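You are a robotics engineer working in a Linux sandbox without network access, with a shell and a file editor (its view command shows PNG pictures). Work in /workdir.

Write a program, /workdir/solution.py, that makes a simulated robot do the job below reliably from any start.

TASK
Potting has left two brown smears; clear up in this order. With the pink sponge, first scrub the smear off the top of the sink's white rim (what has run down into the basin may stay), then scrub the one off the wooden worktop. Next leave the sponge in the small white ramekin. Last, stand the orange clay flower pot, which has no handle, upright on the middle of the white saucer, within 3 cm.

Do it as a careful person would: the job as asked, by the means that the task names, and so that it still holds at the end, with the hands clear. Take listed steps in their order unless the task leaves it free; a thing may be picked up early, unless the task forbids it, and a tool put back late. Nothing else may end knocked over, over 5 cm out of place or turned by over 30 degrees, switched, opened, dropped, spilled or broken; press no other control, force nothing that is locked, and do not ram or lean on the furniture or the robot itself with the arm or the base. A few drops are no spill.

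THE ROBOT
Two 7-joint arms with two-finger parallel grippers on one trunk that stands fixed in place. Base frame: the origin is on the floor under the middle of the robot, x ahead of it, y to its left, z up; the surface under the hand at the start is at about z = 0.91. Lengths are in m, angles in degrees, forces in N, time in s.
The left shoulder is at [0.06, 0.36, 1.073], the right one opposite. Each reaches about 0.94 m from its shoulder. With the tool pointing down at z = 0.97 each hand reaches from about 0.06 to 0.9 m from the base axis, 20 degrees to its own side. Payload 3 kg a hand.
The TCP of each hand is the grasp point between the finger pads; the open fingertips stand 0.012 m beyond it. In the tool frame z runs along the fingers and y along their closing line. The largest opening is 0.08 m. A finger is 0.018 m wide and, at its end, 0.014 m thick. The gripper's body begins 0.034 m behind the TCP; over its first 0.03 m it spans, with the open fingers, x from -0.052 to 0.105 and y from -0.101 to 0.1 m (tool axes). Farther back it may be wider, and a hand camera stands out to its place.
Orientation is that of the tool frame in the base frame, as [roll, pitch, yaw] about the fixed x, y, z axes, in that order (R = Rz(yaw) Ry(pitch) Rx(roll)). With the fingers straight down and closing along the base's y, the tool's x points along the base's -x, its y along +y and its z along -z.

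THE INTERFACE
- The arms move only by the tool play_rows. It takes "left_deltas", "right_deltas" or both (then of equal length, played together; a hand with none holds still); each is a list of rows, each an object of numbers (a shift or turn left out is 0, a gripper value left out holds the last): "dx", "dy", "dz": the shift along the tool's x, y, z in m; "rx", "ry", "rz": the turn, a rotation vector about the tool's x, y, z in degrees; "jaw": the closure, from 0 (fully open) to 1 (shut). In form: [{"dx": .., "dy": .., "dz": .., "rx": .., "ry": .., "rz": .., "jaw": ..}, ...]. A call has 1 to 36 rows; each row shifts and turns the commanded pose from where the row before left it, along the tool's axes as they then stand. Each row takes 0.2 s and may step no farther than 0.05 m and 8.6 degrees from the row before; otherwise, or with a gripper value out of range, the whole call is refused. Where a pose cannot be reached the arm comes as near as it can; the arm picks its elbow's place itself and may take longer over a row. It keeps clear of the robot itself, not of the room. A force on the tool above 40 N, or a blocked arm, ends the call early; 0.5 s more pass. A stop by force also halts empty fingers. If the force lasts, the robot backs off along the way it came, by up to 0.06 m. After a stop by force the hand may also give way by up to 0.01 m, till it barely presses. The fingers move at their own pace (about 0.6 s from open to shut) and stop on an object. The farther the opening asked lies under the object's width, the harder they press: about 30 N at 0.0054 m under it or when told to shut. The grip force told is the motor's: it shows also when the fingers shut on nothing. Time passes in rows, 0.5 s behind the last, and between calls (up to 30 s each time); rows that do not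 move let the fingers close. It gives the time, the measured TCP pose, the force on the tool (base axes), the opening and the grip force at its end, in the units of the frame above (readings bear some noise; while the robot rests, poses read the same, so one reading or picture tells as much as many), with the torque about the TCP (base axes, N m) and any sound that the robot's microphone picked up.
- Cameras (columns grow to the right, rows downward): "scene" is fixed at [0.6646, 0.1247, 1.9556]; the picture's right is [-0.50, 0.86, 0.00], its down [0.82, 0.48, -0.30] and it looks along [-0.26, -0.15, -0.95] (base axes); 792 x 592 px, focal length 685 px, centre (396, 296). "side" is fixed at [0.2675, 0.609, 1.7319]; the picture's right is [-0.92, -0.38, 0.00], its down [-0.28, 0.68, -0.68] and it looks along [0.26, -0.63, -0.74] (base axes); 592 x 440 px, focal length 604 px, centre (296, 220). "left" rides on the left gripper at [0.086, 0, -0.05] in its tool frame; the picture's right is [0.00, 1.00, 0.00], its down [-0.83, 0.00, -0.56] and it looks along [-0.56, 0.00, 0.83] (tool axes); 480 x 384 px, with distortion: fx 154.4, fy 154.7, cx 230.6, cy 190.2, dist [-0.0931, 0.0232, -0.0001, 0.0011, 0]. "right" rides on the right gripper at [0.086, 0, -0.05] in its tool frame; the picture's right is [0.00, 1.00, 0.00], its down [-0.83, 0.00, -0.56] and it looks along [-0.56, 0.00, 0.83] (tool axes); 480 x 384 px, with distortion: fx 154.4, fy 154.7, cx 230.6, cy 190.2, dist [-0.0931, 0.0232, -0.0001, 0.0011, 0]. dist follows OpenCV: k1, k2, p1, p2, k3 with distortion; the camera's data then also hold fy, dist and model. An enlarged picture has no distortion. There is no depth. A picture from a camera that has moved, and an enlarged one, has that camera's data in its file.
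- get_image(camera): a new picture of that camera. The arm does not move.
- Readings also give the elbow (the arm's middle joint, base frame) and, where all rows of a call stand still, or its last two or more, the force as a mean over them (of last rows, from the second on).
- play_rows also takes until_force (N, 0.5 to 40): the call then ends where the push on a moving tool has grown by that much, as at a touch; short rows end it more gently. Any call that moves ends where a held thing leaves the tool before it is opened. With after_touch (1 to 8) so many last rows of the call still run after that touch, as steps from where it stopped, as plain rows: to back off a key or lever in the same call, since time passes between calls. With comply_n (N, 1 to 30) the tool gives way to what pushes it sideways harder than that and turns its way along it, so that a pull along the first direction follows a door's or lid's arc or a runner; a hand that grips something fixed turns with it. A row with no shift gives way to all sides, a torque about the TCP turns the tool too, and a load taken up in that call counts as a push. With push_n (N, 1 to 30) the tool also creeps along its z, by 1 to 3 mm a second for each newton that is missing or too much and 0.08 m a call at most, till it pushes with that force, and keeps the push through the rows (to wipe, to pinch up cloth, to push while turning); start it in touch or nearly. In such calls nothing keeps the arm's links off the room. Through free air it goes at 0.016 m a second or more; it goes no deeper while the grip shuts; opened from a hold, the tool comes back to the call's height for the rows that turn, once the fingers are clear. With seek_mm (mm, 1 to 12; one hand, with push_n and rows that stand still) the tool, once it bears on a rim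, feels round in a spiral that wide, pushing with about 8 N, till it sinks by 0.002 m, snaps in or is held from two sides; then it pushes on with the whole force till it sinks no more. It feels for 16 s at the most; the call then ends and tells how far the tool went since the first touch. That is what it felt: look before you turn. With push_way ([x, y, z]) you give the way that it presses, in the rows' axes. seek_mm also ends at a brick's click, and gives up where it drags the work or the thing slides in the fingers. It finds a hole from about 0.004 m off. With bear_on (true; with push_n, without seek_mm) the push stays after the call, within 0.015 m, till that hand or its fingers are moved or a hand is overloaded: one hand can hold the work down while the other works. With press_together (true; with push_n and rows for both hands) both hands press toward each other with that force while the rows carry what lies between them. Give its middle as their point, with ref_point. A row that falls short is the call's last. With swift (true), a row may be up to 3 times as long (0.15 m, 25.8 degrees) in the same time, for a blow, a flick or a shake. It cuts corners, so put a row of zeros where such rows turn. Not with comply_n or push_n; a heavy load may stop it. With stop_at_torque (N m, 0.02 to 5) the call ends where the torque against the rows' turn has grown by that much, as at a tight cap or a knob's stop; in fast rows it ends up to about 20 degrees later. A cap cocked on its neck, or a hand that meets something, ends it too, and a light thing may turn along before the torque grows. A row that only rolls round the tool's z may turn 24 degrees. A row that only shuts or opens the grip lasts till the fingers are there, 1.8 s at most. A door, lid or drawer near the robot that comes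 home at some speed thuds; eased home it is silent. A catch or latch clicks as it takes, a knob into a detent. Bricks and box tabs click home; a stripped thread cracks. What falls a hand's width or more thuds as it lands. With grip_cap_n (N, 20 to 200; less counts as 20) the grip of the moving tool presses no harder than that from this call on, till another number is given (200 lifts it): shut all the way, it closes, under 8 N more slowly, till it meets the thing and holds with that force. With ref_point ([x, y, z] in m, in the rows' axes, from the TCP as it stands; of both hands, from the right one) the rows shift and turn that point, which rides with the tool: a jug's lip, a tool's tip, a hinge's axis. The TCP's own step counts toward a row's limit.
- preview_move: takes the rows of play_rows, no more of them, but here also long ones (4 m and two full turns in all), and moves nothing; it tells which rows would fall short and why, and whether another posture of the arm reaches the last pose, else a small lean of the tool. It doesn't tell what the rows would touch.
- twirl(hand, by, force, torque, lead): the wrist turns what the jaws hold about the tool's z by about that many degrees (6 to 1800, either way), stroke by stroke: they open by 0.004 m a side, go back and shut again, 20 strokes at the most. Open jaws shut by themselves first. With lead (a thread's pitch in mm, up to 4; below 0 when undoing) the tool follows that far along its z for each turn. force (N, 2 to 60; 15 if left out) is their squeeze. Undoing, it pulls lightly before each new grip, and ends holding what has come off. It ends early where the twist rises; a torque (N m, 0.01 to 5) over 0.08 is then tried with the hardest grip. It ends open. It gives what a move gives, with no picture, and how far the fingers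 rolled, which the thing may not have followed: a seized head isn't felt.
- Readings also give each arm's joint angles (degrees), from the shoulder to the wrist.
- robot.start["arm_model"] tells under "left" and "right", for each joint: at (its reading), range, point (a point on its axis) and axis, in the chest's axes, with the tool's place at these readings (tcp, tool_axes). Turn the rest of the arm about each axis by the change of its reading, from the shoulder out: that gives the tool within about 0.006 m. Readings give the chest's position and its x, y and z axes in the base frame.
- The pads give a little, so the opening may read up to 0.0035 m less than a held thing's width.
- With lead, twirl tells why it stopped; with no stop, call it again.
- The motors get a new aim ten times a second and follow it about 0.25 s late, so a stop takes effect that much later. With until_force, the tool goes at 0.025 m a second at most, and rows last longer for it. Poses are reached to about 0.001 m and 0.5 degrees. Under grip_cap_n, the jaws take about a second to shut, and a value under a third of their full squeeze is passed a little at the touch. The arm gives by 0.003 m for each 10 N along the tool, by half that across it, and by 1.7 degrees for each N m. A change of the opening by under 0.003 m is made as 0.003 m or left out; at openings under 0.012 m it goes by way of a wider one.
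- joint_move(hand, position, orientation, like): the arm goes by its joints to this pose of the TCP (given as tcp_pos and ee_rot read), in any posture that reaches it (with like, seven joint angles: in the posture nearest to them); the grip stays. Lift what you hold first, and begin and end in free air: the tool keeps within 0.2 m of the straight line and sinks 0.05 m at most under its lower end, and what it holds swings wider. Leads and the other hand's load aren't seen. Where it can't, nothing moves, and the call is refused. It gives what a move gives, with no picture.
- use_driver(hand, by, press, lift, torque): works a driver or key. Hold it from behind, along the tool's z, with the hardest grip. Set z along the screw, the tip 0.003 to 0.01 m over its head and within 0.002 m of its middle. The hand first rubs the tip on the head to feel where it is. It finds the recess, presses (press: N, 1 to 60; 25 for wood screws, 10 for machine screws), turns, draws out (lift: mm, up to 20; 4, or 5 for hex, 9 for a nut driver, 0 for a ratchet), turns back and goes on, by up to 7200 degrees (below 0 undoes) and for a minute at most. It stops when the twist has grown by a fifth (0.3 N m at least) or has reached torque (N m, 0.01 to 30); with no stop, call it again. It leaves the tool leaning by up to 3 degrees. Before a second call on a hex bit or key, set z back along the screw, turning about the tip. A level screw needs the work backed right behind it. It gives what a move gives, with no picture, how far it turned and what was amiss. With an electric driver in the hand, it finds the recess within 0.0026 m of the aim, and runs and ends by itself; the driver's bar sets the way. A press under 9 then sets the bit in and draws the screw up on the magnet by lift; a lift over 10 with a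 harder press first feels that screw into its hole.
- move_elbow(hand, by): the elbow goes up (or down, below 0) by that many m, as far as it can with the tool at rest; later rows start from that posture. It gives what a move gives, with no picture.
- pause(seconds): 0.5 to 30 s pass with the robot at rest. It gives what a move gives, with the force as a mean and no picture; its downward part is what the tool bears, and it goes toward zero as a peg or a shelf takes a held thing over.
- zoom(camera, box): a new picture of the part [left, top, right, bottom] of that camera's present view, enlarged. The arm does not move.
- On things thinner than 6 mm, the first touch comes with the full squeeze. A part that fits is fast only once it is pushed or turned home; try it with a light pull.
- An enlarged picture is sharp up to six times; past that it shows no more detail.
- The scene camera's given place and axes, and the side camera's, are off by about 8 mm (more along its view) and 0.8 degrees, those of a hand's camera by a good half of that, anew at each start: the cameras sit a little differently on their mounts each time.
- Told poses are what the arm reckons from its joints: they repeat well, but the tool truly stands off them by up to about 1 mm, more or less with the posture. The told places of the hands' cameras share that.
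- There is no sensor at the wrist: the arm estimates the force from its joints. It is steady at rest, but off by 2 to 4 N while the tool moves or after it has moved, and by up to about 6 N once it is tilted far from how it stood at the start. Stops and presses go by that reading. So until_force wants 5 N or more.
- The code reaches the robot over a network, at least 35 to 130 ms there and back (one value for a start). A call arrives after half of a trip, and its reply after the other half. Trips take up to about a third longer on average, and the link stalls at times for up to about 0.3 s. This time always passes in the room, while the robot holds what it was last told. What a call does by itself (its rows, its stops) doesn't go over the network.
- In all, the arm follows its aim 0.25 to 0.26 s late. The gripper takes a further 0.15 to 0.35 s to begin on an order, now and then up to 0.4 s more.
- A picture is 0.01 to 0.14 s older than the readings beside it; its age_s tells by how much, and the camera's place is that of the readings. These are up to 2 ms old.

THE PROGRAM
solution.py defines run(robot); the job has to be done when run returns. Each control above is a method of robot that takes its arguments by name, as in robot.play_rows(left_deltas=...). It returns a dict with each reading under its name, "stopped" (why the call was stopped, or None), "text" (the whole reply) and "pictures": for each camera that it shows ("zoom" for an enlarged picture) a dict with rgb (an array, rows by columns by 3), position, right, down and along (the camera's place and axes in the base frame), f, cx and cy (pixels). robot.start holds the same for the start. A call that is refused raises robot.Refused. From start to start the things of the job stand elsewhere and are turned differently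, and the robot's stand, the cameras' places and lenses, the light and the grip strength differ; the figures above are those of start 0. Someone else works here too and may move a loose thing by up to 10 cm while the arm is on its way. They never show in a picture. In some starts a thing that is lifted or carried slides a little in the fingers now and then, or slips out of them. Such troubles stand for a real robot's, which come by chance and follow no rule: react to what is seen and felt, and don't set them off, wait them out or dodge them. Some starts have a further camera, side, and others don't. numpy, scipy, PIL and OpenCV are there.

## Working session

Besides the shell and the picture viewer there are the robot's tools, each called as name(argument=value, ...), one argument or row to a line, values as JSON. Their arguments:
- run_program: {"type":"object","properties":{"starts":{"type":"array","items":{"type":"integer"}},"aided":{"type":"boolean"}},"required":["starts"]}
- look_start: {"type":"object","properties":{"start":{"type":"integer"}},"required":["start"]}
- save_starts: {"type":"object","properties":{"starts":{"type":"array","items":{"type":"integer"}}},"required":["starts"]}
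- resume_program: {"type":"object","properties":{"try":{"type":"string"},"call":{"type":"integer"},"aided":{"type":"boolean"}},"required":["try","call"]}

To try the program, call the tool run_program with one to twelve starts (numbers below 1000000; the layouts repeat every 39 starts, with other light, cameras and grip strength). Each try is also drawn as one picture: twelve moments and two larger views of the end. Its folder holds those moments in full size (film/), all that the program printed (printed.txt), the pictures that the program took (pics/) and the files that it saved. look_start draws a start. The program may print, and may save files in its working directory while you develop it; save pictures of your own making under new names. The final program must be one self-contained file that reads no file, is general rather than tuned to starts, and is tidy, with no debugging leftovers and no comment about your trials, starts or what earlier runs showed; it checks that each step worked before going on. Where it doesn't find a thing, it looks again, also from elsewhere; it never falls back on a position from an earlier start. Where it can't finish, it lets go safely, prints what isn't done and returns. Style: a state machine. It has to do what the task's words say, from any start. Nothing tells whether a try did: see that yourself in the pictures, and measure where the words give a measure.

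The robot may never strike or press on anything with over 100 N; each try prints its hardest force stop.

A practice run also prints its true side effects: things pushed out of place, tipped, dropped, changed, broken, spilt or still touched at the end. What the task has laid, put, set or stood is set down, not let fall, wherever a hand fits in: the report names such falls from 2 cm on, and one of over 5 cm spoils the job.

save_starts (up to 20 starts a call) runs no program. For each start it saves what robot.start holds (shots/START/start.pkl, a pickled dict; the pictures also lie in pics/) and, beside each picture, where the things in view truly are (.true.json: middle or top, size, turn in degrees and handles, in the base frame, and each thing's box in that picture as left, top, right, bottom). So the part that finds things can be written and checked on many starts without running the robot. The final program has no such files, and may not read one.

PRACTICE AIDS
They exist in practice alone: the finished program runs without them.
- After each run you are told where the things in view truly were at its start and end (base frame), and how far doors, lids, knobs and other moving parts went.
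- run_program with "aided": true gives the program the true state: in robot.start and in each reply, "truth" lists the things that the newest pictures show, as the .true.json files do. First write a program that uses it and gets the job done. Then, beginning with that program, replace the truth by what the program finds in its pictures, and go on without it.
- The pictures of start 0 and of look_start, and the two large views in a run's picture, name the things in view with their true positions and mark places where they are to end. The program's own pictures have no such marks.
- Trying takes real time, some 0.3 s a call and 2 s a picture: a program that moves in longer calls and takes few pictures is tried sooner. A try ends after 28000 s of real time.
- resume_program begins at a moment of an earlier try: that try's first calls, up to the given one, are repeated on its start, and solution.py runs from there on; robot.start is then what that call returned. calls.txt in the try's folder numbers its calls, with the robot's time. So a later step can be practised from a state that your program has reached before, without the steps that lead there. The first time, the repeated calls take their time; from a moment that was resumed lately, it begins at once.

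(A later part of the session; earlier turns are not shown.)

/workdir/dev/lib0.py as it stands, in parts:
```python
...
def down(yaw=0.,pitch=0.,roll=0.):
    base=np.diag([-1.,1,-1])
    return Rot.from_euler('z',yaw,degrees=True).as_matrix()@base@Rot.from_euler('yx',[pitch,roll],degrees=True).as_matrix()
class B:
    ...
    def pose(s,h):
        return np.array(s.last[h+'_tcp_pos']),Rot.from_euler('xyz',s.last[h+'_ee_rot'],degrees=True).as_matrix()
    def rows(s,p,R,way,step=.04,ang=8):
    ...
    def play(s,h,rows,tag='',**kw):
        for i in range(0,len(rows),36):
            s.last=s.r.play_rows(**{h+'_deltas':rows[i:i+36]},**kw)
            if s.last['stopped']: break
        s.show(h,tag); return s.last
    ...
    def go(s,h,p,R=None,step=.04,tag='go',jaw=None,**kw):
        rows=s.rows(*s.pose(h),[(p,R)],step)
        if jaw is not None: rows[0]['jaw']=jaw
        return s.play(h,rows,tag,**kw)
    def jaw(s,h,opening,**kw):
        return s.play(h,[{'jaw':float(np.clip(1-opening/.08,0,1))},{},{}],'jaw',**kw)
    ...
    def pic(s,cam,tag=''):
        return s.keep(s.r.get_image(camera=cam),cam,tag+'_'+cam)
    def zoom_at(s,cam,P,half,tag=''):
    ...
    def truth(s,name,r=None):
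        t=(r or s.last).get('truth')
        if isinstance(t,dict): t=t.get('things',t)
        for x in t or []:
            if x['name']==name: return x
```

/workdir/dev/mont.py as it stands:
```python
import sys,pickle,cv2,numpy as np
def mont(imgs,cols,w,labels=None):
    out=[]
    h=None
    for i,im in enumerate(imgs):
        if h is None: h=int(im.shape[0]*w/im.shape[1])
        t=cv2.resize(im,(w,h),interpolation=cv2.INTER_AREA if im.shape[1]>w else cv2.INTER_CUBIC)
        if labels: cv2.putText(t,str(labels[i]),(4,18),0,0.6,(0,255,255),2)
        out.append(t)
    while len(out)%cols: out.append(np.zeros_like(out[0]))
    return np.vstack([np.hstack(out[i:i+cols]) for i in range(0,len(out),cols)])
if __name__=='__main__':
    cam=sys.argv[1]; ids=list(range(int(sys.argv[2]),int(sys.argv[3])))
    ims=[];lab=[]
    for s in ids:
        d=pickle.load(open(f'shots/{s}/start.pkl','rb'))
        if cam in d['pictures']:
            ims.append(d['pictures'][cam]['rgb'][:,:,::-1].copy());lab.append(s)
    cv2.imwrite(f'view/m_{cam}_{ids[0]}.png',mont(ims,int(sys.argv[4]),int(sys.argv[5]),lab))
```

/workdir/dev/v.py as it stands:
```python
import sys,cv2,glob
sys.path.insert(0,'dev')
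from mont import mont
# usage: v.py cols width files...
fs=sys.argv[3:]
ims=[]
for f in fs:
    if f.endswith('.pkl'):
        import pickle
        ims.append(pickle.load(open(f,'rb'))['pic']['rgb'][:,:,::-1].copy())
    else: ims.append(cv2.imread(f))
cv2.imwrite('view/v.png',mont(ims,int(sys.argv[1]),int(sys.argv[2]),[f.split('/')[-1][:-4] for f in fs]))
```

resume_program(
  try="005_start0",
  call=67,
  aided=true,
)

```text
start 0: the program ran to its end; ended at 137 s after 29 calls; force stops 0; side effects: ramekin was pushed out of place; ramekin is still touched; sponge is still touched; picture: runs/006_start0/film.png
truly, at the start (base frame, m): pink sponge middle [0.43, 0.03, 0.923]; ramekin middle [0.533, -0.02, 0.933], turned 178.0 degrees; flower pot middle [0.53, -0.12, 0.95], turned -90.0 degrees; saucer middle [0.765, -0.041, 0.92], turned 99.0 degrees; kettle lid middle [0.655, -0.287, 1.125], turned to -0.0 degrees (shut 0.0, open 82.0); kettle middle [0.645, -0.313, 1.024], turned -110.0 degrees; tap spout middle [0.762, 0.395, 1.175], turned to 0.0 degrees (shut -50.0, open 50.0); kettle switch middle [0.546, -0.302, 0.948], turned to 0.0 degrees (shut 0.0, open 14.0); kettle base middle [0.656, -0.283, 0.921], turned -110.0 degrees; red mug middle [0.406, -0.348, 0.956], turned -70.0 degrees; long spoon middle [0.41, -0.23, 0.913], turned -82.0 degrees; kettle plug middle [0.871, -0.4, 1.114], turned -90.0 degrees; kettle socket switch middle [0.879, -0.426, 1.149], turned to 9.0 degrees (shut -9.0, open 9.0); cold tap middle [0.83, 0.324, 0.97], turned to 0.0 degrees (shut 0.0, open 90.0); kettle cord middle [0.837, -0.381, 0.963]; salad spinner lid middle [0.438, -0.59, 1.051], turned to -0.0 degrees (shut 0.0, open 100.0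)
truly, at the end (base frame, m): pink sponge middle [0.449, 0.199, 1.187]; ramekin middle [0.449, 0.2, 1.183], turned -179.0 degrees; flower pot middle [0.53, -0.12, 0.95], turned -90.0 degrees; saucer middle [0.765, -0.041, 0.92], turned 99.0 degrees; kettle lid middle [0.655, -0.287, 1.125], turned to -0.0 degrees (shut 0.0, open 82.0); red mug middle [0.406, -0.348, 0.956], turned -70.0 degrees; kettle switch middle [0.546, -0.302, 0.948], turned to 0.0 degrees (shut 0.0, open 14.0); kettle middle [0.645, -0.313, 1.024], turned -110.0 degrees; long spoon middle [0.41, -0.23, 0.913], turned -82.0 degrees; salad spinner lid middle [0.438, -0.59, 1.051], turned to -0.0 degrees (shut 0.0, open 100.0); kettle base middle [0.656, -0.283, 0.921], turned -110.0 degrees; tap spout middle [0.762, 0.395, 1.175], turned to 0.0 degrees (shut -50.0, open 50.0); salad spinner basket middle [0.44, -0.59, 0.968], turned to -0.0 degrees (shut 0.0, open 360.0); salad spinner middle [0.446, -0.599, 0.98], turned -90.0 degrees; kettle plug middle [0.871, -0.4, 1.114], turned -90.0 degrees
truly, parts that move: kettle lid turns from 0 (shut) to 82 (open) degrees: -0 at the start, -0 to -0 on the way, -0 at the end; tap spout turns from -50 (shut) to 50 (open) degrees: 0 at the start, 0 to 0 on the way, 0 at the end; kettle switch turns from 0 (shut) to 14 (open) degrees: 0 at the start, 0 to 0 on the way, 0 at the end; kettle socket switch turns from -9 (shut) to 9 (open) degrees: 9 at the start, 9 to 9 on the way, 9 at the end; cold tap turns from 0 (shut) to 90 (open) degrees: 0 at the start, 0 to 0 on the way, 0 at the end; salad spinner lid turns from 0 (shut) to 100 (open) degrees: -0 at the start, -0 to -0 on the way, -0 at the end; salad spinner basket turns from 0 (shut) to 360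 (open) degrees: -0 at the start, -0 to -0 on the way, -0 at the end
k sponge', 'centre': [0.63, -0.025, 0.934], 'corners': [[0.653, -0.052, 0.944], [0.655, 0.0, 0.922], [0.606, 0.0, 0.922], [0.606, -0.051, 0.944]], 'top_z': 0.957} {'name': 'ramekin', 'centre': [0.63, -0.024, 0.933], 'size': [0.084, 0.084, 0.045], 'yaw': 180.0, 'tilt': 0, 'foot_top_z': [0.91, 0.955]}
jaw left t 120.2 [0.6304, -0.0248, 0.9487] [179.9, -0.2, 89.9] F [0.1, 0.1, 8.4] M [-0.16, 0.29, 0.09] op 0.0365 0.0  
pic 4 open_zleft zoom
{'name': 'pink sponge', 'centre': [0.63, -0.026, 0.937], 'corners': [[0.654, -0.052, 0.95], [0.653, 0.001, 0.932], [0.608, 0.001, 0.932], [0.607, -0.052, 0.943]], 'top_z': 0.959} {'name': 'ramekin', 'centre': [0.63, -0.025, 0.933], 'size': [0.084, 0.084, 0.045], 'yaw': -179.0, 'tilt': 0, 'foot_top_z': [0.91, 0.955]}
jaw left t 126.7 [0.6303, -0.0247, 0.9487] [179.9, -0.2, 89.9] F [-0.8, 0.0, -0.3] M [-0.11, -0.05, 0.02] op 0.0367 0.1  
go left t 128.1 [0.6298, -0.0234, 0.9542] [179.9, -0.2, 89.9] F [-0.5, -0.3, -1.5] M [-0.1, 0.0, -0.18] op 0.0367 0.1  
pic 5 up_zleft zoom
{'name': 'pink sponge', 'centre': [0.63, -0.025, 0.942], 'corners': [[0.653, -0.05, 0.956], [0.652, 0.003, 0.937], [0.607, 0.002, 0.937], [0.606, -0.05, 0.955]], 'top_z': 0.964} {'name': 'ramekin', 'centre': [0.63, -0.024, 0.938], 'size': [0.084, 0.084, 0.045], 'yaw': -179.0, 'tilt': 0, 'foot_top_z': [0.916, 0.961]}
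go left t 130.7 [0.6296, -0.0241, 1.0006] [-179.6, 0.0, 89.8] F [0.1, -0.3, -1.5] M [-0.1, 0.0, -0.15] op 0.0367 0.1  
pic 6 up_zleft zoom
{'name': 'pink sponge', 'centre': [0.629, -0.025, 0.988], 'corners': [[0.653, -0.051, 1.002], [0.652, 0.002, 0.983], [0.607, 0.002, 0.984], [0.606, -0.051, 1.002]], 'top_z': 1.01} {'name': 'ramekin', 'centre': [0.629, -0.024, 0.985], 'size': [0.084, 0.084, 0.045], 'yaw': -179.0, 'tilt': 0, 'foot_top_z': [0.961, 1.008]}
go right t 131.6 [0.4501, -0.2999, 1.1996] [180.0, 0.0, 179.9] F [-0.3, -0.4, 1.7] M [0.01, 0.01, -0.16] op 0.08 0.1  
go left t 133.4 [0.6306, -0.0939, 1.0605] [179.9, 0.1, 90.2] F [-0.3, 0.1, -1.0] M [-0.15, 0.11, -0.08] op 0.0367 0.1  
pic 7 out_zleft zoom
{'name': 'pink sponge', 'centre': [0.63, -0.095, 1.048], 'corners': [[0.654, -0.121, 1.062], [0.653, -0.068, 1.043], [0.608, -0.068, 1.043], [0.607, -0.121, 1.062]], 'top_z': 1.07} {'name': 'ramekin', 'centre': [0.63, -0.094, 1.045], 'size': [0.084, 0.084, 0.045], 'yaw': -179.0, 'tilt': 0, 'foot_top_z': [1.022, 1.067]}
go left t 137.1 [0.4493, 0.1999, 1.1996] [180.0, 0.1, 90.2] F [-0.1, 0.4, -1.0] M [-0.21, -0.06, -0.25] op 0.037 0.0
```

```bash
cd /workdir; grep -E "^(jaw|rest|scrub|\{)" runs/006_start0/printed.txt | cut -c1-200 | head -10; python3 dev/v.py 3 560 runs/006_start0/p0[1-6]*.pkl
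```

```text
rest left t 101.8 [0.6297, -0.0243, 0.9849] [-179.8, 0.0, 89.9] F [-0.7, 0.5, 0.5] M [-0.24, -0.09, 0.0] op 0.0235 5.1  
{'name': 'pink sponge', 'centre': [0.63, -0.025, 0.967], 'corners': [[0.654, -0.054, 0.959], [0.655, 0.005, 0.96], [0.605, 0.006, 0.96], [0.605, -0.055, 0.961]], 'top_z': 0.981} {'name': 'ramekin', 'c
rest left t 104.5 [0.6296, -0.0236, 0.9754] [179.7, -0.2, 90.4] F [-0.8, 0.8, 1.5] M [-0.22, -0.14, -0.05] op 0.0235 5.2  
rest left t 107.0 [0.6296, -0.0237, 0.9646] [-179.8, 0.0, 90.0] F [-0.8, 0.2, 2.4] M [-0.15, -0.02, 0.02] op 0.0235 4.9  
{'name': 'pink sponge', 'centre': [0.63, -0.025, 0.951], 'corners': [[0.653, -0.052, 0.952], [0.652, 0.004, 0.953], [0.606, 0.002, 0.944], [0.606, -0.052, 0.954]], 'top_z': 0.968} {'name': 'ramekin', 
rest left t 109.7 [0.6309, -0.0238, 0.9549] [-179.8, 0.1, 90.0] F [-0.7, 1.5, 2.4] M [-0.33, -0.08, 0.05] op 0.0235 5.0  
rest left t 112.0 [0.6299, -0.0239, 0.9479] [179.5, 0.3, 90.0] F [-0.7, 0.4, 2.9] M [-0.06, -0.08, 0.0] op 0.0235 5.8  
rest left t 114.2 [0.6301, -0.0244, 0.9449] [179.7, -0.1, 89.9] F [-0.5, 0.1, 3.7] M [-0.15, 0.01, 0.09] op 0.0238 5.9  
{'name': 'pink sponge', 'centre': [0.63, -0.025, 0.934], 'corners': [[0.653, -0.052, 0.944], [0.655, 0.0, 0.922], [0.606, 0.0, 0.922], [0.606, -0.051, 0.944]], 'top_z': 0.957} {'name': 'ramekin', 'cen
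jaw left t 120.2 [0.6304, -0.0248, 0.9487] [179.9, -0.2, 89.9] F [0.1, 0.1, 8.4] M [-0.16, 0.29, 0.09] op 0.0365 0.0  
```

View /workdir/view/v.png

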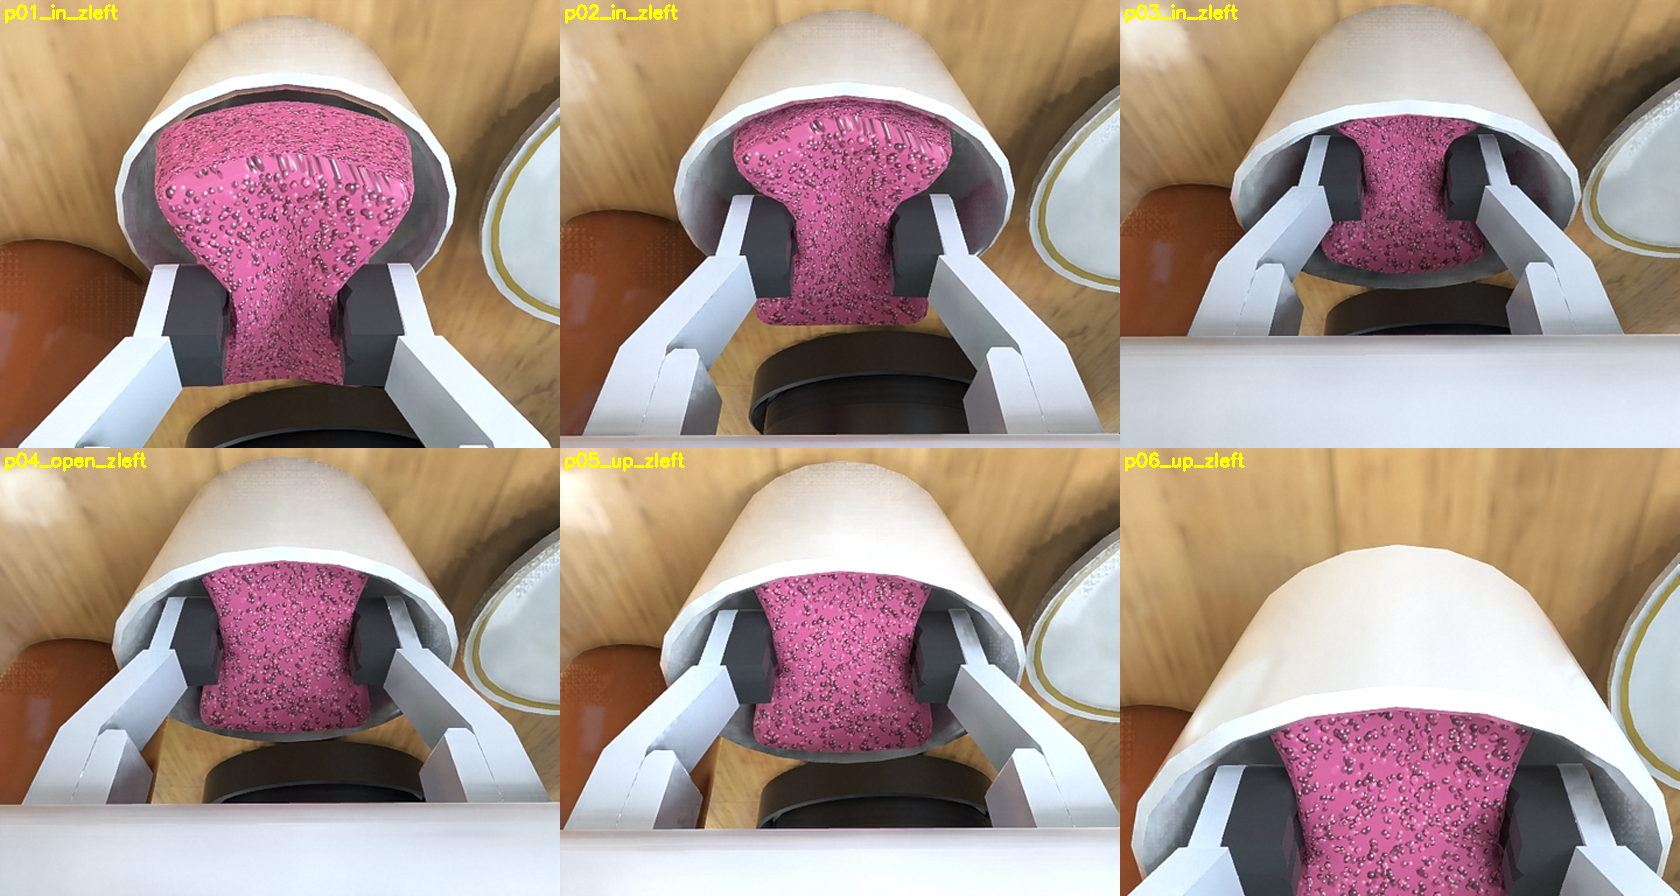

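```bash
cd /workdir; cat > dev/e5.py <<'E'
def run(robot):
    b=B(robot); h='right'
    def look(tag,P,half=.07):
        b.zoom_at(h,P,half,tag)
        T={n:b.truth(n) for n in('pink sponge','ramekin','flower pot','saucer')}
        s=T['pink sponge']
        print('  T',s and (s['centre'],s['corners'],s['top_z']),[(t['centre'],t['tilt']) for n,t in T.items() if t and n!='pink sponge'])
        for n,t in T.items():
            if t: W[n]=np.array(t['centre'])
    W={n:np.array(b.truth(n)['centre']) for n in('pink sponge','ramekin','flower pot','saucer')}
    b.go('left',[.42,.32,1.3],down(0))
    Y=down(0)
    S=W['pink sponge']; S0=S.copy()
    b.go(h,[.42,-.2,1.25],Y)
    b.go(h,[*S[:2],1.05],Y)
    b.go(h,[*S[:2],.97],Y); look('pre',S,.1); S=W['pink sponge']
    b.go(h,[*S[:2],.97],Y)
    b.go(h,[*S[:2],.936],Y,step=.01)
    b.jaw(h,.036); b.jaw(h,.036); look('grip',[*S[:2],.93])
    b.go(h,[*S[:2],.99],Y,step=.02); look('lift',[*S[:2],.98])
    y=S0[1]+.084; x=S0[0]-.03
    b.go(h,[x,y,.99],Y)
    b.go(h,[x,y,.965],Y,step=.01)
    for z in (.958,.954,.951): b.go(h,[x,y,z],Y,step=.002); b.play(h,[{},{},{}],'rest')
    look('press',[x,y,.94])
    p,R=b.pose(h)
    b.play(h,b.rows(p,R,[([x+.04,y,.951],Y),([x-.04,y,.951],Y)]*2,step=.0121),'scrub')
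    b.go(h,[x-.04,y,1.0],Y,step=.02)
    b.go(h,[x+.08,y-.02,1.03],Y); look('rim',[x,y,.93],.09)
    for i in range(2):
        X=W['ramekin'][:2]
        b.go(h,[*X,1.03],Y)
        b.go(h,[*X,.99],Y,step=.02); look('above',[*X,.96],.09)
        if np.linalg.norm(X-W['ramekin'][:2])<.003: break
        b.go(h,[*X,1.03],Y)
    b.go(h,[*X,.969],Y,step=.004); look('in',[*X,.95])
    b.play(h,[{'jaw':float(j)} for j in np.linspace(.55,.05,6)]+[{},{}],'open'); look('open',[*X,.95])
    b.go(h,[*X,.99],Y,step=.005)
    b.jaw(h,.02); b.jaw(h,.02)
    for z in (.97,.96,.954,.951):
        b.go(h,[*X,z],Y,step=.003); b.play(h,[{},{},{}],'rest')
    look('pressed',[*X,.95])
    b.go(h,[*X,1.04],Y,step=.01); b.go(h,[X[0]+.06,X[1],1.05],Y); look('out',[*X,.94])
    G=down(15,20); side=np.array([np.sin(np.radians(15)),-np.cos(np.radians(15))])*-.0425
    for i in range(2):
        X=W['flower pot'][:2]
        b.go(h,[*(X+side),1.08],G,jaw=.5)
        b.go(h,[*(X+side),1.015],G,step=.02); look('pot',[*X,.97],.1)
        if np.linalg.norm(X-W['flower pot'][:2])<.003: break
        b.go(h,[*(X+side),1.08],G)
    b.go(h,[*(X+side),.98],G,step=.01)
    b.play(h,[{'jaw':1.0},{},{},{}],'shut'); b.pic(h,'gripped')
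    b.go(h,[*(X+side),1.05],G,step=.015); b.play(h,[{},{},{}],'rest'); look('lifted',[*X,1.02],.1)
    for i in range(2):
        X=W['saucer'][:2]
        b.go(h,[*(X+side),1.05],G,step=.02)
        b.go(h,[*(X+side),1.012],G,step=.01); b.pic(h,'saucer'); look('saucer',[*X,.95],.1)
        if np.linalg.norm(X-W['saucer'][:2])<.003: break
        b.go(h,[*(X+side),1.05],G)
    b.go(h,[*(X+side),.98],G,step=.0015,until_force=5,tag='touch'); b.play(h,[{},{},{}],'rest'); look('down',[*X,.95],.1)
    b.jaw(h,.035)
    b.go(h,[*(X+side),1.06],G,step=.01); look('end',[*X,.95],.12)
    b.go(h,[.5,-.15,1.2],down(0))
E
cat dev/lib0.py dev/e5.py > solution.py; python3 -c "
exec(open('dev/lib0.py').read()); print(down(0,20))"
```

```text
[[-0.9397  0.     -0.342 ]
 [ 0.      1.      0.    ]
 [ 0.342   0.     -0.9397]]
```

```bash
cd /workdir; sed -i 's/G=down(15,20)/G=down(15,-20)/' dev/e5.py; cat dev/lib0.py dev/e5.py > solution.py
```

```text
(no output)
```

run_program(
  starts=[34],
  aided=true,
)

```text
start 34: the program ran to its end; ended at 85 s after 67 calls; force stops 0; side effects: none; picture: runs/007_start34/film.png
truly, at the start (base frame, m): pink sponge middle [0.48, -0.02, 0.923]; ramekin middle [0.654, 0.004, 0.933], turned -126.0 degrees; flower pot middle [0.56, -0.159, 0.95], turned -91.0 degrees; saucer middle [0.836, -0.046, 0.92], turned 152.0 degrees; kettle lid middle [0.705, -0.337, 1.125], turned to -0.0 degrees (shut 0.0, open 82.0); tap spout middle [0.812, 0.345, 1.175], turned to 0.0 degrees (shut -50.0, open 50.0); kettle switch middle [0.596, -0.352, 0.948], turned to 0.0 degrees (shut 0.0, open 14.0); kettle middle [0.695, -0.363, 1.024], turned -110.0 degrees; red mug middle [0.456, -0.398, 0.956], turned -70.0 degrees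; long spoon middle [0.46, -0.28, 0.913], turned -82.0 degrees; kettle base middle [0.706, -0.333, 0.921], turned -110.0 degrees; cold tap middle [0.88, 0.274, 0.97], turned to 0.0 degrees (shut 0.0, open 90.0); salad spinner lid middle [0.488, -0.64, 1.051], turned to -0.0 degrees (shut 0.0, open 100.0); sink plug middle [0.88, 0.12, 0.947], turned -90.0 degrees; hand soap pump middle [0.841, 0.545, 1.083], slid to -0.0 (shut 0.0, open 0.016); hot tap middle [0.88, 0.416, 0.97], turned to 0.0 degrees (shut 0.0, open 90.0)
truly, at the end (base frame, m): pink sponge middle [0.453, 0.176, 0.812]; ramekin middle [0.654, 0.004, 0.933], turned -126.0 degrees; flower pot middle [0.835, -0.045, 0.959], turned -97.0 degrees; saucer middle [0.836, -0.046, 0.92], turned 152.0 degrees; kettle lid middle [0.705, -0.337, 1.125], turned to -0.0 degrees (shut 0.0, open 82.0); long spoon middle [0.46, -0.28, 0.913], turned -82.0 degrees; kettle switch middle [0.596, -0.352, 0.948], turned to 0.0 degrees (shut 0.0, open 14.0); red mug middle [0.456, -0.398, 0.956], turned -70.0 degrees; kettle middle [0.695, -0.363, 1.024], turned -110.0 degrees; kettle base middle [0.706, -0.333, 0.921], turned -110.0 degrees; tap spout middle [0.812, 0.345, 1.175], turned to 0.0 degrees (shut -50.0, open 50.0)
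truly, parts that move: kettle lid turns from 0 (shut) to 82 (open) degrees: -0 at the start, -0 to -0 on the way, -0 at the end; tap spout turns from -50 (shut) to 50 (open) degrees: 0 at the start, 0 to 0 on the way, 0 at the end; kettle switch turns from 0 (shut) to 14 (open) degrees: 0 at the start, 0 to 0 on the way, 0 at the end; cold tap turns from 0 (shut) to 90 (open) degrees: 0 at the start, 0 to 0 on the way, 0 at the end; salad spinner lid turns from 0 (shut) to 100 (open) degrees: -0 at the start, -0 to -0 on the way, -0 at the end; hand soap pump slides from 0 (shut) to 16 (open) mm: -0 at the start, -0 to -0 on the way, -0 at the end; hot tap turns from 0 (shut) to 90 (open) degrees: 0 at the start, 0 to 0 on the way, 0 at the end
 -0.1181, 0.9793] [179.9, 20.0, -165.1] F [-0.4, 0.2, 0.8] M [-0.1, -0.12, -0.02] op 0.0398 0.0  
shut right t 64.7 [0.5494, -0.1187, 0.9809] [-179.5, 20.1, -164.8] F [1.5, 0.5, 3.3] M [-0.47, -0.14, 0.09] op 0.0045 30.2  
pic 12 gripped_right right
go right t 66.4 [0.5488, -0.1179, 1.0483] [179.6, 20.0, -165.2] F [1.3, 0.2, -3.7] M [-0.12, 0.03, -0.03] op 0.0039 30.2  
rest right t 67.6 [0.5487, -0.1179, 1.0483] [179.6, 20.0, -165.2] F [1.1, 0.2, -3.7] M [-0.11, 0.04, -0.02] op 0.0039 30.4  
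pic 13 lifted_zright zoom
  T ([0.453, 0.176, 0.812], [[0.481, 0.205, 0.811], [0.435, 0.212, 0.811], [0.424, 0.147, 0.811], [0.47, 0.139, 0.811]], 0.825) [([0.654, 0.004, 0.933], 0), ([0.556, -0.154, 1.016], 5), ([0.836, -0.046, 0.92], 0)]
go right t 71.4 [0.8255, -0.0046, 1.0497] [179.6, 20.0, -165.2] F [0.7, -0.9, -2.3] M [-0.01, 0.04, 0.06] op 0.0036 30.4  
go right t 72.8 [0.8244, -0.0058, 1.0121] [-180.0, 20.2, -165.1] F [0.8, 0.4, -2.6] M [-0.1, 0.05, -0.11] op 0.0036 29.9  
pic 14 saucer_right right
pic 15 saucer_zright zoom
  T ([0.453, 0.176, 0.812], [[0.481, 0.205, 0.811], [0.435, 0.212, 0.811], [0.424, 0.147, 0.811], [0.47, 0.139, 0.811]], 0.825) [([0.654, 0.004, 0.933], 0), ([0.832, -0.043, 0.98], 4), ([0.836, -0.046, 0.92], 0)]
touch right t 77.0 [0.8254, -0.0058, 0.9927] [-179.9, 19.7, -165.0] F [1.1, 0.7, -2.9] M [-0.14, 0.02, 0.06] op 0.0036 29.5 STOP stopped in row 17 (right hand): the force on the tool changed by as much as was asked; the commanded pose now lies on the row's line, as far along as the tool got
rest right t 78.1 [0.8254, -0.0056, 0.9931] [180.0, 19.8, -165.1] F [0.8, 0.9, -3.4] M [-0.1, 0.04, 0.03] op 0.0036 30.6  
pic 16 down_zright zoom
  T ([0.453, 0.176, 0.812], [[0.481, 0.205, 0.811], [0.435, 0.212, 0.811], [0.424, 0.147, 0.811], [0.47, 0.139, 0.811]], 0.825) [([0.654, 0.004, 0.933], 0), ([0.833, -0.042, 0.961], 4), ([0.836, -0.046, 0.92], 0)]
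jaw right t 80.0 [0.8248, -0.0058, 0.9927] [180.0, 19.8, -165.1] F [0.6, 0.9, -1.7] M [-0.14, 0.04, 0.0] op 0.0347 0.1  
go right t 82.0 [0.8246, -0.004, 1.0596] [180.0, 19.8, -165.1] F [0.8, 0.7, -2.1] M [-0.25, 0.01, -0.01] op 0.0347 0.0  
pic 17 end_zright zoom
  T ([0.453, 0.176, 0.812], [[0.481, 0.205, 0.811], [0.435, 0.212, 0.811], [0.424, 0.147, 0.811], [0.47, 0.139, 0.811]], 0.825) [([0.654, 0.004, 0.933], 0), ([0.835, -0.045, 0.959], 2), ([0.836, -0.046, 0.92], 0)]
go right t 84.7 [0.5, -0.1523, 1.198] [180.0, 0.6, -179.9] F [-1.2, 0.3, -1.2] M [-0.08, -0.21, -0.02] op 0.0347 0.1
```

```bash
cd /workdir; cut -c1-210 runs/007_start34/printed.txt | grep -vE "^go .*[0-9]  $" | sed 's/np.//g; s/; the commanded.*//'; python3 dev/v.py 5 400 runs/007_start34/p*.pkl
```

```text
pic 1 pre_zright zoom
  T ([0.48, -0.02, 0.923], [[0.503, -0.053, 0.924], [0.503, 0.013, 0.924], [0.457, 0.013, 0.924], [0.457, -0.053, 0.924]], 0.935) [([0.654, 0.004, 0.933], 0), ([0.56, -0.159, 0.95], 0), ([0.836, -0.046, 0.92], 
jaw right t 11.1 [0.4804, -0.0203, 0.9379] [179.7, 0.3, -180.0] F [0.9, 1.0, 2.5] M [-0.18, 0.03, -0.07] op 0.0375 5.5  
jaw right t 12.3 [0.4804, -0.0203, 0.9379] [179.7, 0.3, -180.0] F [0.9, 1.0, 2.5] M [-0.21, 0.04, -0.06] op 0.0375 5.5  
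pic 2 grip_zright zoom
  T ([0.48, -0.02, 0.923], [[0.5, -0.05, 0.919], [0.5, 0.01, 0.919], [0.461, 0.011, 0.919], [0.46, -0.051, 0.92]], 0.937) [([0.654, 0.004, 0.933], 0), ([0.56, -0.159, 0.95], 0), ([0.836, -0.046, 0.92], 0)]
pic 3 lift_zright zoom
  T ([0.479, -0.018, 0.964], [[0.501, -0.048, 0.968], [0.501, 0.014, 0.964], [0.458, 0.014, 0.962], [0.459, -0.05, 0.966]], 0.982) [([0.654, 0.004, 0.933], 0), ([0.56, -0.159, 0.95], 0), ([0.836, -0.046, 0.92],
rest right t 18.7 [0.4491, 0.0643, 0.9578] [179.8, 0.1, -180.0] F [1.0, -0.7, 3.4] M [0.14, -0.02, 0.05] op 0.0372 5.2  
rest right t 20.9 [0.4508, 0.0638, 0.954] [179.8, 0.1, -179.9] F [0.6, -0.8, 3.2] M [0.08, -0.06, 0.04] op 0.0375 5.5  
rest right t 23.1 [0.4496, 0.0644, 0.9518] [180.0, -0.1, -179.9] F [1.0, -0.7, 3.1] M [0.12, -0.06, 0.08] op 0.0378 6.5  
pic 4 press_zright zoom
  T ([0.449, 0.065, 0.94], [[0.471, 0.038, 0.933], [0.471, 0.094, 0.928], [0.429, 0.094, 0.927], [0.428, 0.036, 0.933]], 0.956) [([0.654, 0.004, 0.933], 0), ([0.56, -0.159, 0.95], 0), ([0.836, -0.046, 0.92], 0)
scrub right t 28.7 [0.4111, 0.0633, 0.949] [-179.8, 0.1, 179.6] F [2.0, 1.2, 0.6] M [-0.05, -0.09, 0.07] op 0.0378 6.1  
go right t 30.9 [0.4792, 0.0524, 1.0158] [179.9, -0.4, -179.8] F [0.3, -0.4, -0.8] M [-0.06, -0.08, 0.0] op 0.0358 0.1 STOP stopped in row 3 (right hand): the held thing left the tool
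pic 5 rim_zright zoom
  T ([0.453, 0.176, 0.813], [[0.481, 0.205, 0.811], [0.435, 0.212, 0.811], [0.424, 0.147, 0.811], [0.47, 0.139, 0.811]], 0.825) [([0.654, 0.004, 0.933], 0), ([0.56, -0.159, 0.95], 0), ([0.836, -0.046, 0.92], 0)
pic 6 above_zright zoom
  T ([0.453, 0.176, 0.812], [[0.481, 0.205, 0.811], [0.435, 0.212, 0.811], [0.424, 0.147, 0.811], [0.47, 0.139, 0.811]], 0.825) [([0.654, 0.004, 0.933], 0), ([0.56, -0.159, 0.95], 0), ([0.836, -0.046, 0.92], 0)
pic 7 in_zright zoom
  T ([0.453, 0.176, 0.812], [[0.481, 0.205, 0.811], [0.435, 0.212, 0.811], [0.424, 0.147, 0.811], [0.47, 0.139, 0.811]], 0.825) [([0.654, 0.004, 0.933], 0), ([0.56, -0.159, 0.95], 0), ([0.836, -0.046, 0.92], 0)
open right t 38.2 [0.6544, 0.0037, 0.9699] [180.0, 0.1, -179.7] F [-0.1, -0.2, -1.3] M [-0.14, -0.11, -0.07] op 0.0756 0.1  
pic 8 open_zright zoom
  T ([0.453, 0.176, 0.812], [[0.481, 0.205, 0.811], [0.435, 0.212, 0.811], [0.424, 0.147, 0.811], [0.47, 0.139, 0.811]], 0.825) [([0.654, 0.004, 0.933], 0), ([0.56, -0.159, 0.95], 0), ([0.836, -0.046, 0.92], 0)
jaw right t 41.9 [0.6542, 0.0042, 0.9892] [179.9, -0.4, 179.8] F [0.5, -0.6, -0.9] M [0.01, -0.04, -0.06] op 0.0199 0.2  
jaw right t 43.1 [0.6542, 0.0042, 0.9892] [179.9, -0.4, 179.8] F [0.5, -0.6, -1.0] M [0.04, -0.05, -0.05] op 0.0199 0.1  
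rest right t 46.2 [0.6543, 0.0041, 0.9705] [-180.0, 0.0, -179.8] F [0.0, -0.2, -0.4] M [-0.02, -0.02, 0.03] op 0.0199 0.0  
rest right t 48.8 [0.6542, 0.0043, 0.9602] [-180.0, 0.0, -179.8] F [-0.4, -0.4, 0.0] M [0.05, -0.12, 0.01] op 0.0199 0.0  
rest right t 51.1 [0.6532, 0.0038, 0.9538] [180.0, 0.0, 179.7] F [-1.1, -0.8, -0.8] M [0.07, -0.13, 0.02] op 0.0199 0.0  
rest right t 53.1 [0.6545, 0.0038, 0.951] [180.0, 0.0, -179.8] F [-1.0, -0.9, -0.5] M [-0.07, -0.13, 0.02] op 0.0199 0.1  
pic 9 pressed_zright zoom
  T ([0.453, 0.176, 0.812], [[0.481, 0.205, 0.811], [0.435, 0.212, 0.811], [0.424, 0.147, 0.811], [0.47, 0.139, 0.811]], 0.825) [([0.654, 0.004, 0.933], 0), ([0.56, -0.159, 0.95], 0), ([0.836, -0.046, 0.92], 0)
pic 10 out_zright zoom
  T ([0.453, 0.176, 0.812], [[0.481, 0.205, 0.811], [0.435, 0.212, 0.811], [0.424, 0.147, 0.811], [0.47, 0.139, 0.811]], 0.825) [([0.654, 0.004, 0.933], 0), ([0.56, -0.159, 0.95], 0), ([0.836, -0.046, 0.92], 0)
pic 11 pot_zright zoom
  T ([0.453, 0.176, 0.812], [[0.481, 0.205, 0.811], [0.435, 0.212, 0.811], [0.424, 0.147, 0.811], [0.47, 0.139, 0.811]], 0.825) [([0.654, 0.004, 0.933], 0), ([0.56, -0.159, 0.95], 0), ([0.836, -0.046, 0.92], 0)
shut right t 64.7 [0.5494, -0.1187, 0.9809] [-179.5, 20.1, -164.8] F [1.5, 0.5, 3.3] M [-0.47, -0.14, 0.09] op 0.0045 30.2  
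pic 12 gripped_right right
rest right t 67.6 [0.5487, -0.1179, 1.0483] [179.6, 20.0, -165.2] F [1.1, 0.2, -3.7] M [-0.11, 0.04, -0.02] op 0.0039 30.4  
pic 13 lifted_zright zoom
  T ([0.453, 0.176, 0.812], [[0.481, 0.205, 0.811], [0.435, 0.212, 0.811], [0.424, 0.147, 0.811], [0.47, 0.139, 0.811]], 0.825) [([0.654, 0.004, 0.933], 0), ([0.556, -0.154, 1.016], 5), ([0.836, -0.046, 0.92], 
pic 14 saucer_right right
pic 15 saucer_zright zoom
  T ([0.453, 0.176, 0.812], [[0.481, 0.205, 0.811], [0.435, 0.212, 0.811], [0.424, 0.147, 0.811], [0.47, 0.139, 0.811]], 0.825) [([0.654, 0.004, 0.933], 0), ([0.832, -0.043, 0.98], 4), ([0.836, -0.046, 0.92], 0
touch right t 77.0 [0.8254, -0.0058, 0.9927] [-179.9, 19.7, -165.0] F [1.1, 0.7, -2.9] M [-0.14, 0.02, 0.06] op 0.0036 29.5 STOP stopped in row 17 (right hand): the force on the tool changed by as much as was a
rest right t 78.1 [0.8254, -0.0056, 0.9931] [180.0, 19.8, -165.1] F [0.8, 0.9, -3.4] M [-0.1, 0.04, 0.03] op 0.0036 30.6  
pic 16 down_zright zoom
  T ([0.453, 0.176, 0.812], [[0.481, 0.205, 0.811], [0.435, 0.212, 0.811], [0.424, 0.147, 0.811], [0.47, 0.139, 0.811]], 0.825) [([0.654, 0.004, 0.933], 0), ([0.833, -0.042, 0.961], 4), ([0.836, -0.046, 0.92], 
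jaw right t 80.0 [0.8248, -0.0058, 0.9927] [180.0, 19.8, -165.1] F [0.6, 0.9, -1.7] M [-0.14, 0.04, 0.0] op 0.0347 0.1  
pic 17 end_zright zoom
  T ([0.453, 0.176, 0.812], [[0.481, 0.205, 0.811], [0.435, 0.212, 0.811], [0.424, 0.147, 0.811], [0.47, 0.139, 0.811]], 0.825) [([0.654, 0.004, 0.933], 0), ([0.835, -0.045, 0.959], 2), ([0.836, -0.046, 0.92], 
```

View /workdir/view/v.png

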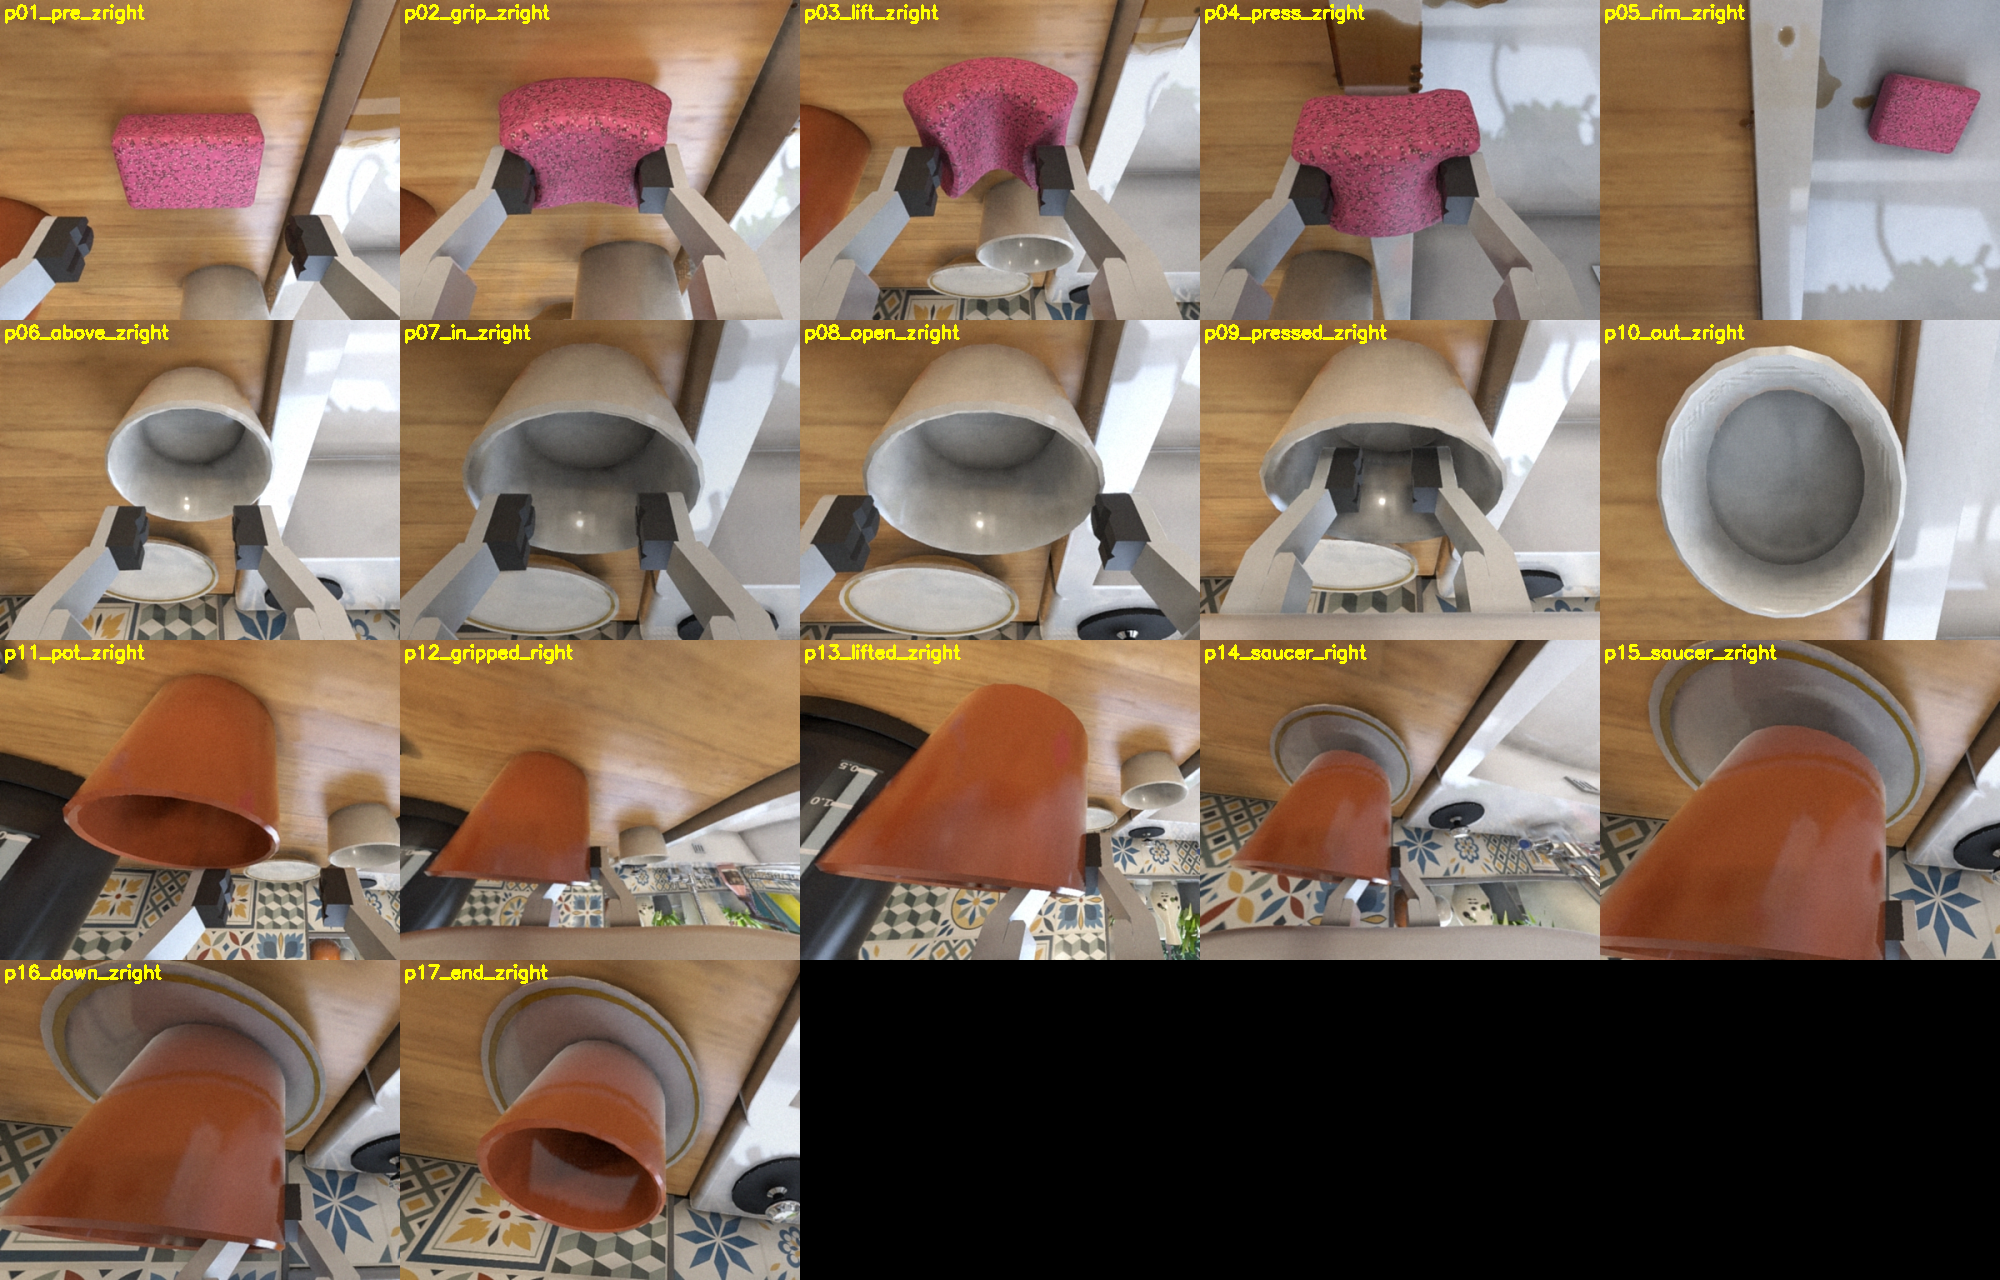

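```bash
cd /workdir; cat > dev/e6.py <<'E'
def run(robot):
    b=B(robot); h='left'; b.show=lambda *a:None
    b.r.start['pictures']=b.r.get_image(camera='left')['pictures']
    def look(tag,P,half=.07):
        b.zoom_at(h,P,half,tag)
        s=b.truth('pink sponge'); r=b.truth('ramekin')
        print('  T',b.last[h+'_force'],s['centre'],[c[2] for c in s['corners']],s['top_z'],r['centre'],r['tilt'])
    Y=down(-90)
    b.go(h,[.533,-.02,1.0],Y)
    X0=np.array([.63,-.024]); X=X0+OFF
    b.go(h,[*X,1.0],Y)
    b.go(h,[*X,.969],Y,step=.004); b.play(h,[{},{}]); look('in',[*X,.95])
    b.play(h,[{'jaw':float(j)} for j in np.linspace(.65,.25,5)]+[{},{}]); look('open',[*X,.95])
    b.go(h,[*X,.995],Y,step=.005)
    b.jaw(h,.016); look('shut',[*X,.95])
    for z in (.965,.955,.949):
        b.go(h,[*X,z],Y,step=.004); b.play(h,[{},{},{}],'rest'); print(z,b.last[h+'_force'])
    look('pressed',[*X,.95])
    b.go(h,[*X,1.0],Y,step=.008)
    b.go(h,[X[0],X[1]-.08,1.05],Y)
    look('out',[*X,.94])
    for d in (.014,-.014):
        b.go(h,[X0[0],X0[1]+d,1.0],Y)
        b.go(h,[X0[0],X0[1]+d,.97],Y,step=.01)
        b.go(h,[X0[0],X0[1]+d,.951],Y,step=.004)
        b.go(h,[X0[0],X0[1]+d,1.0],Y,step=.008)
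    b.go(h,[X[0],X[1]-.08,1.05],Y)
    look('out',[*X,.94])
E
(cat dev/lib0.py; echo "OFF=np.array([.003,.004])"; cat dev/e6.py) > solution.py
python3 - <<'E'
import pickle,numpy as np
from scipy.spatial.transform import Rotation as Rot
np.set_printoptions(precision=3,suppress=True,linewidth=200)
A=[];Bq=[]
for s in range(39):
    d=pickle.load(open(f'/workdir/shots/{s}/start.pkl','rb'))
    row=[]
    for h in('left','right'):
        p=d['pictures'][h];R=Rot.from_euler('xyz',d[h+'_ee_rot'],degrees=True).as_matrix()
        row+=[*d[h+'_tcp_pos'],(d[h+'_ee_rot'][2])%360-180]
        Bq.append([*(R.T@(p['position']-d[h+'_tcp_pos'])),*(R.T@p['along']),p['f'],p['cx'],p['cy'],p['dist'][0],*p['rgb'].shape[:2]])
    A.append(row)
A=np.array(A);Bq=np.array(Bq)
print(A.min(0));print(A.max(0));print(np.round(A[:,[3,7]].T));print(Bq.min(0));print(Bq.max(0))
E
```

```text
[ 0.456  0.01   1.17  -0.2    0.392 -0.42   1.171 -0.2  ]
[ 0.639  0.279  1.276  0.3    0.645 -0.21   1.271  0.2  ]
[[ 0.  0. -0.  0.  0.  0. -0.  0.  0.  0.  0. -0.  0.  0.  0.  0.  0.  0.  0. -0.  0.  0.  0.  0.  0.  0.  0.  0.  0. -0. -0.  0.  0.  0.  0.  0.  0. -0.  0.]
 [-0.  0.  0.  0.  0.  0.  0.  0.  0.  0. -0.  0.  0.  0.  0.  0. -0.  0.  0.  0.  0.  0. -0. -0.  0. -0. -0.  0.  0.  0. -0.  0.  0.  0.  0.  0.  0.  0.  0.]]
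[  0.086  -0.001  -0.051  -0.565  -0.002   0.825 154.4   230.6   190.2    -0.093 384.    480.   ]
[  0.087   0.001  -0.049  -0.561   0.002   0.828 154.4   230.6   190.2    -0.093 384.    480.   ]
```

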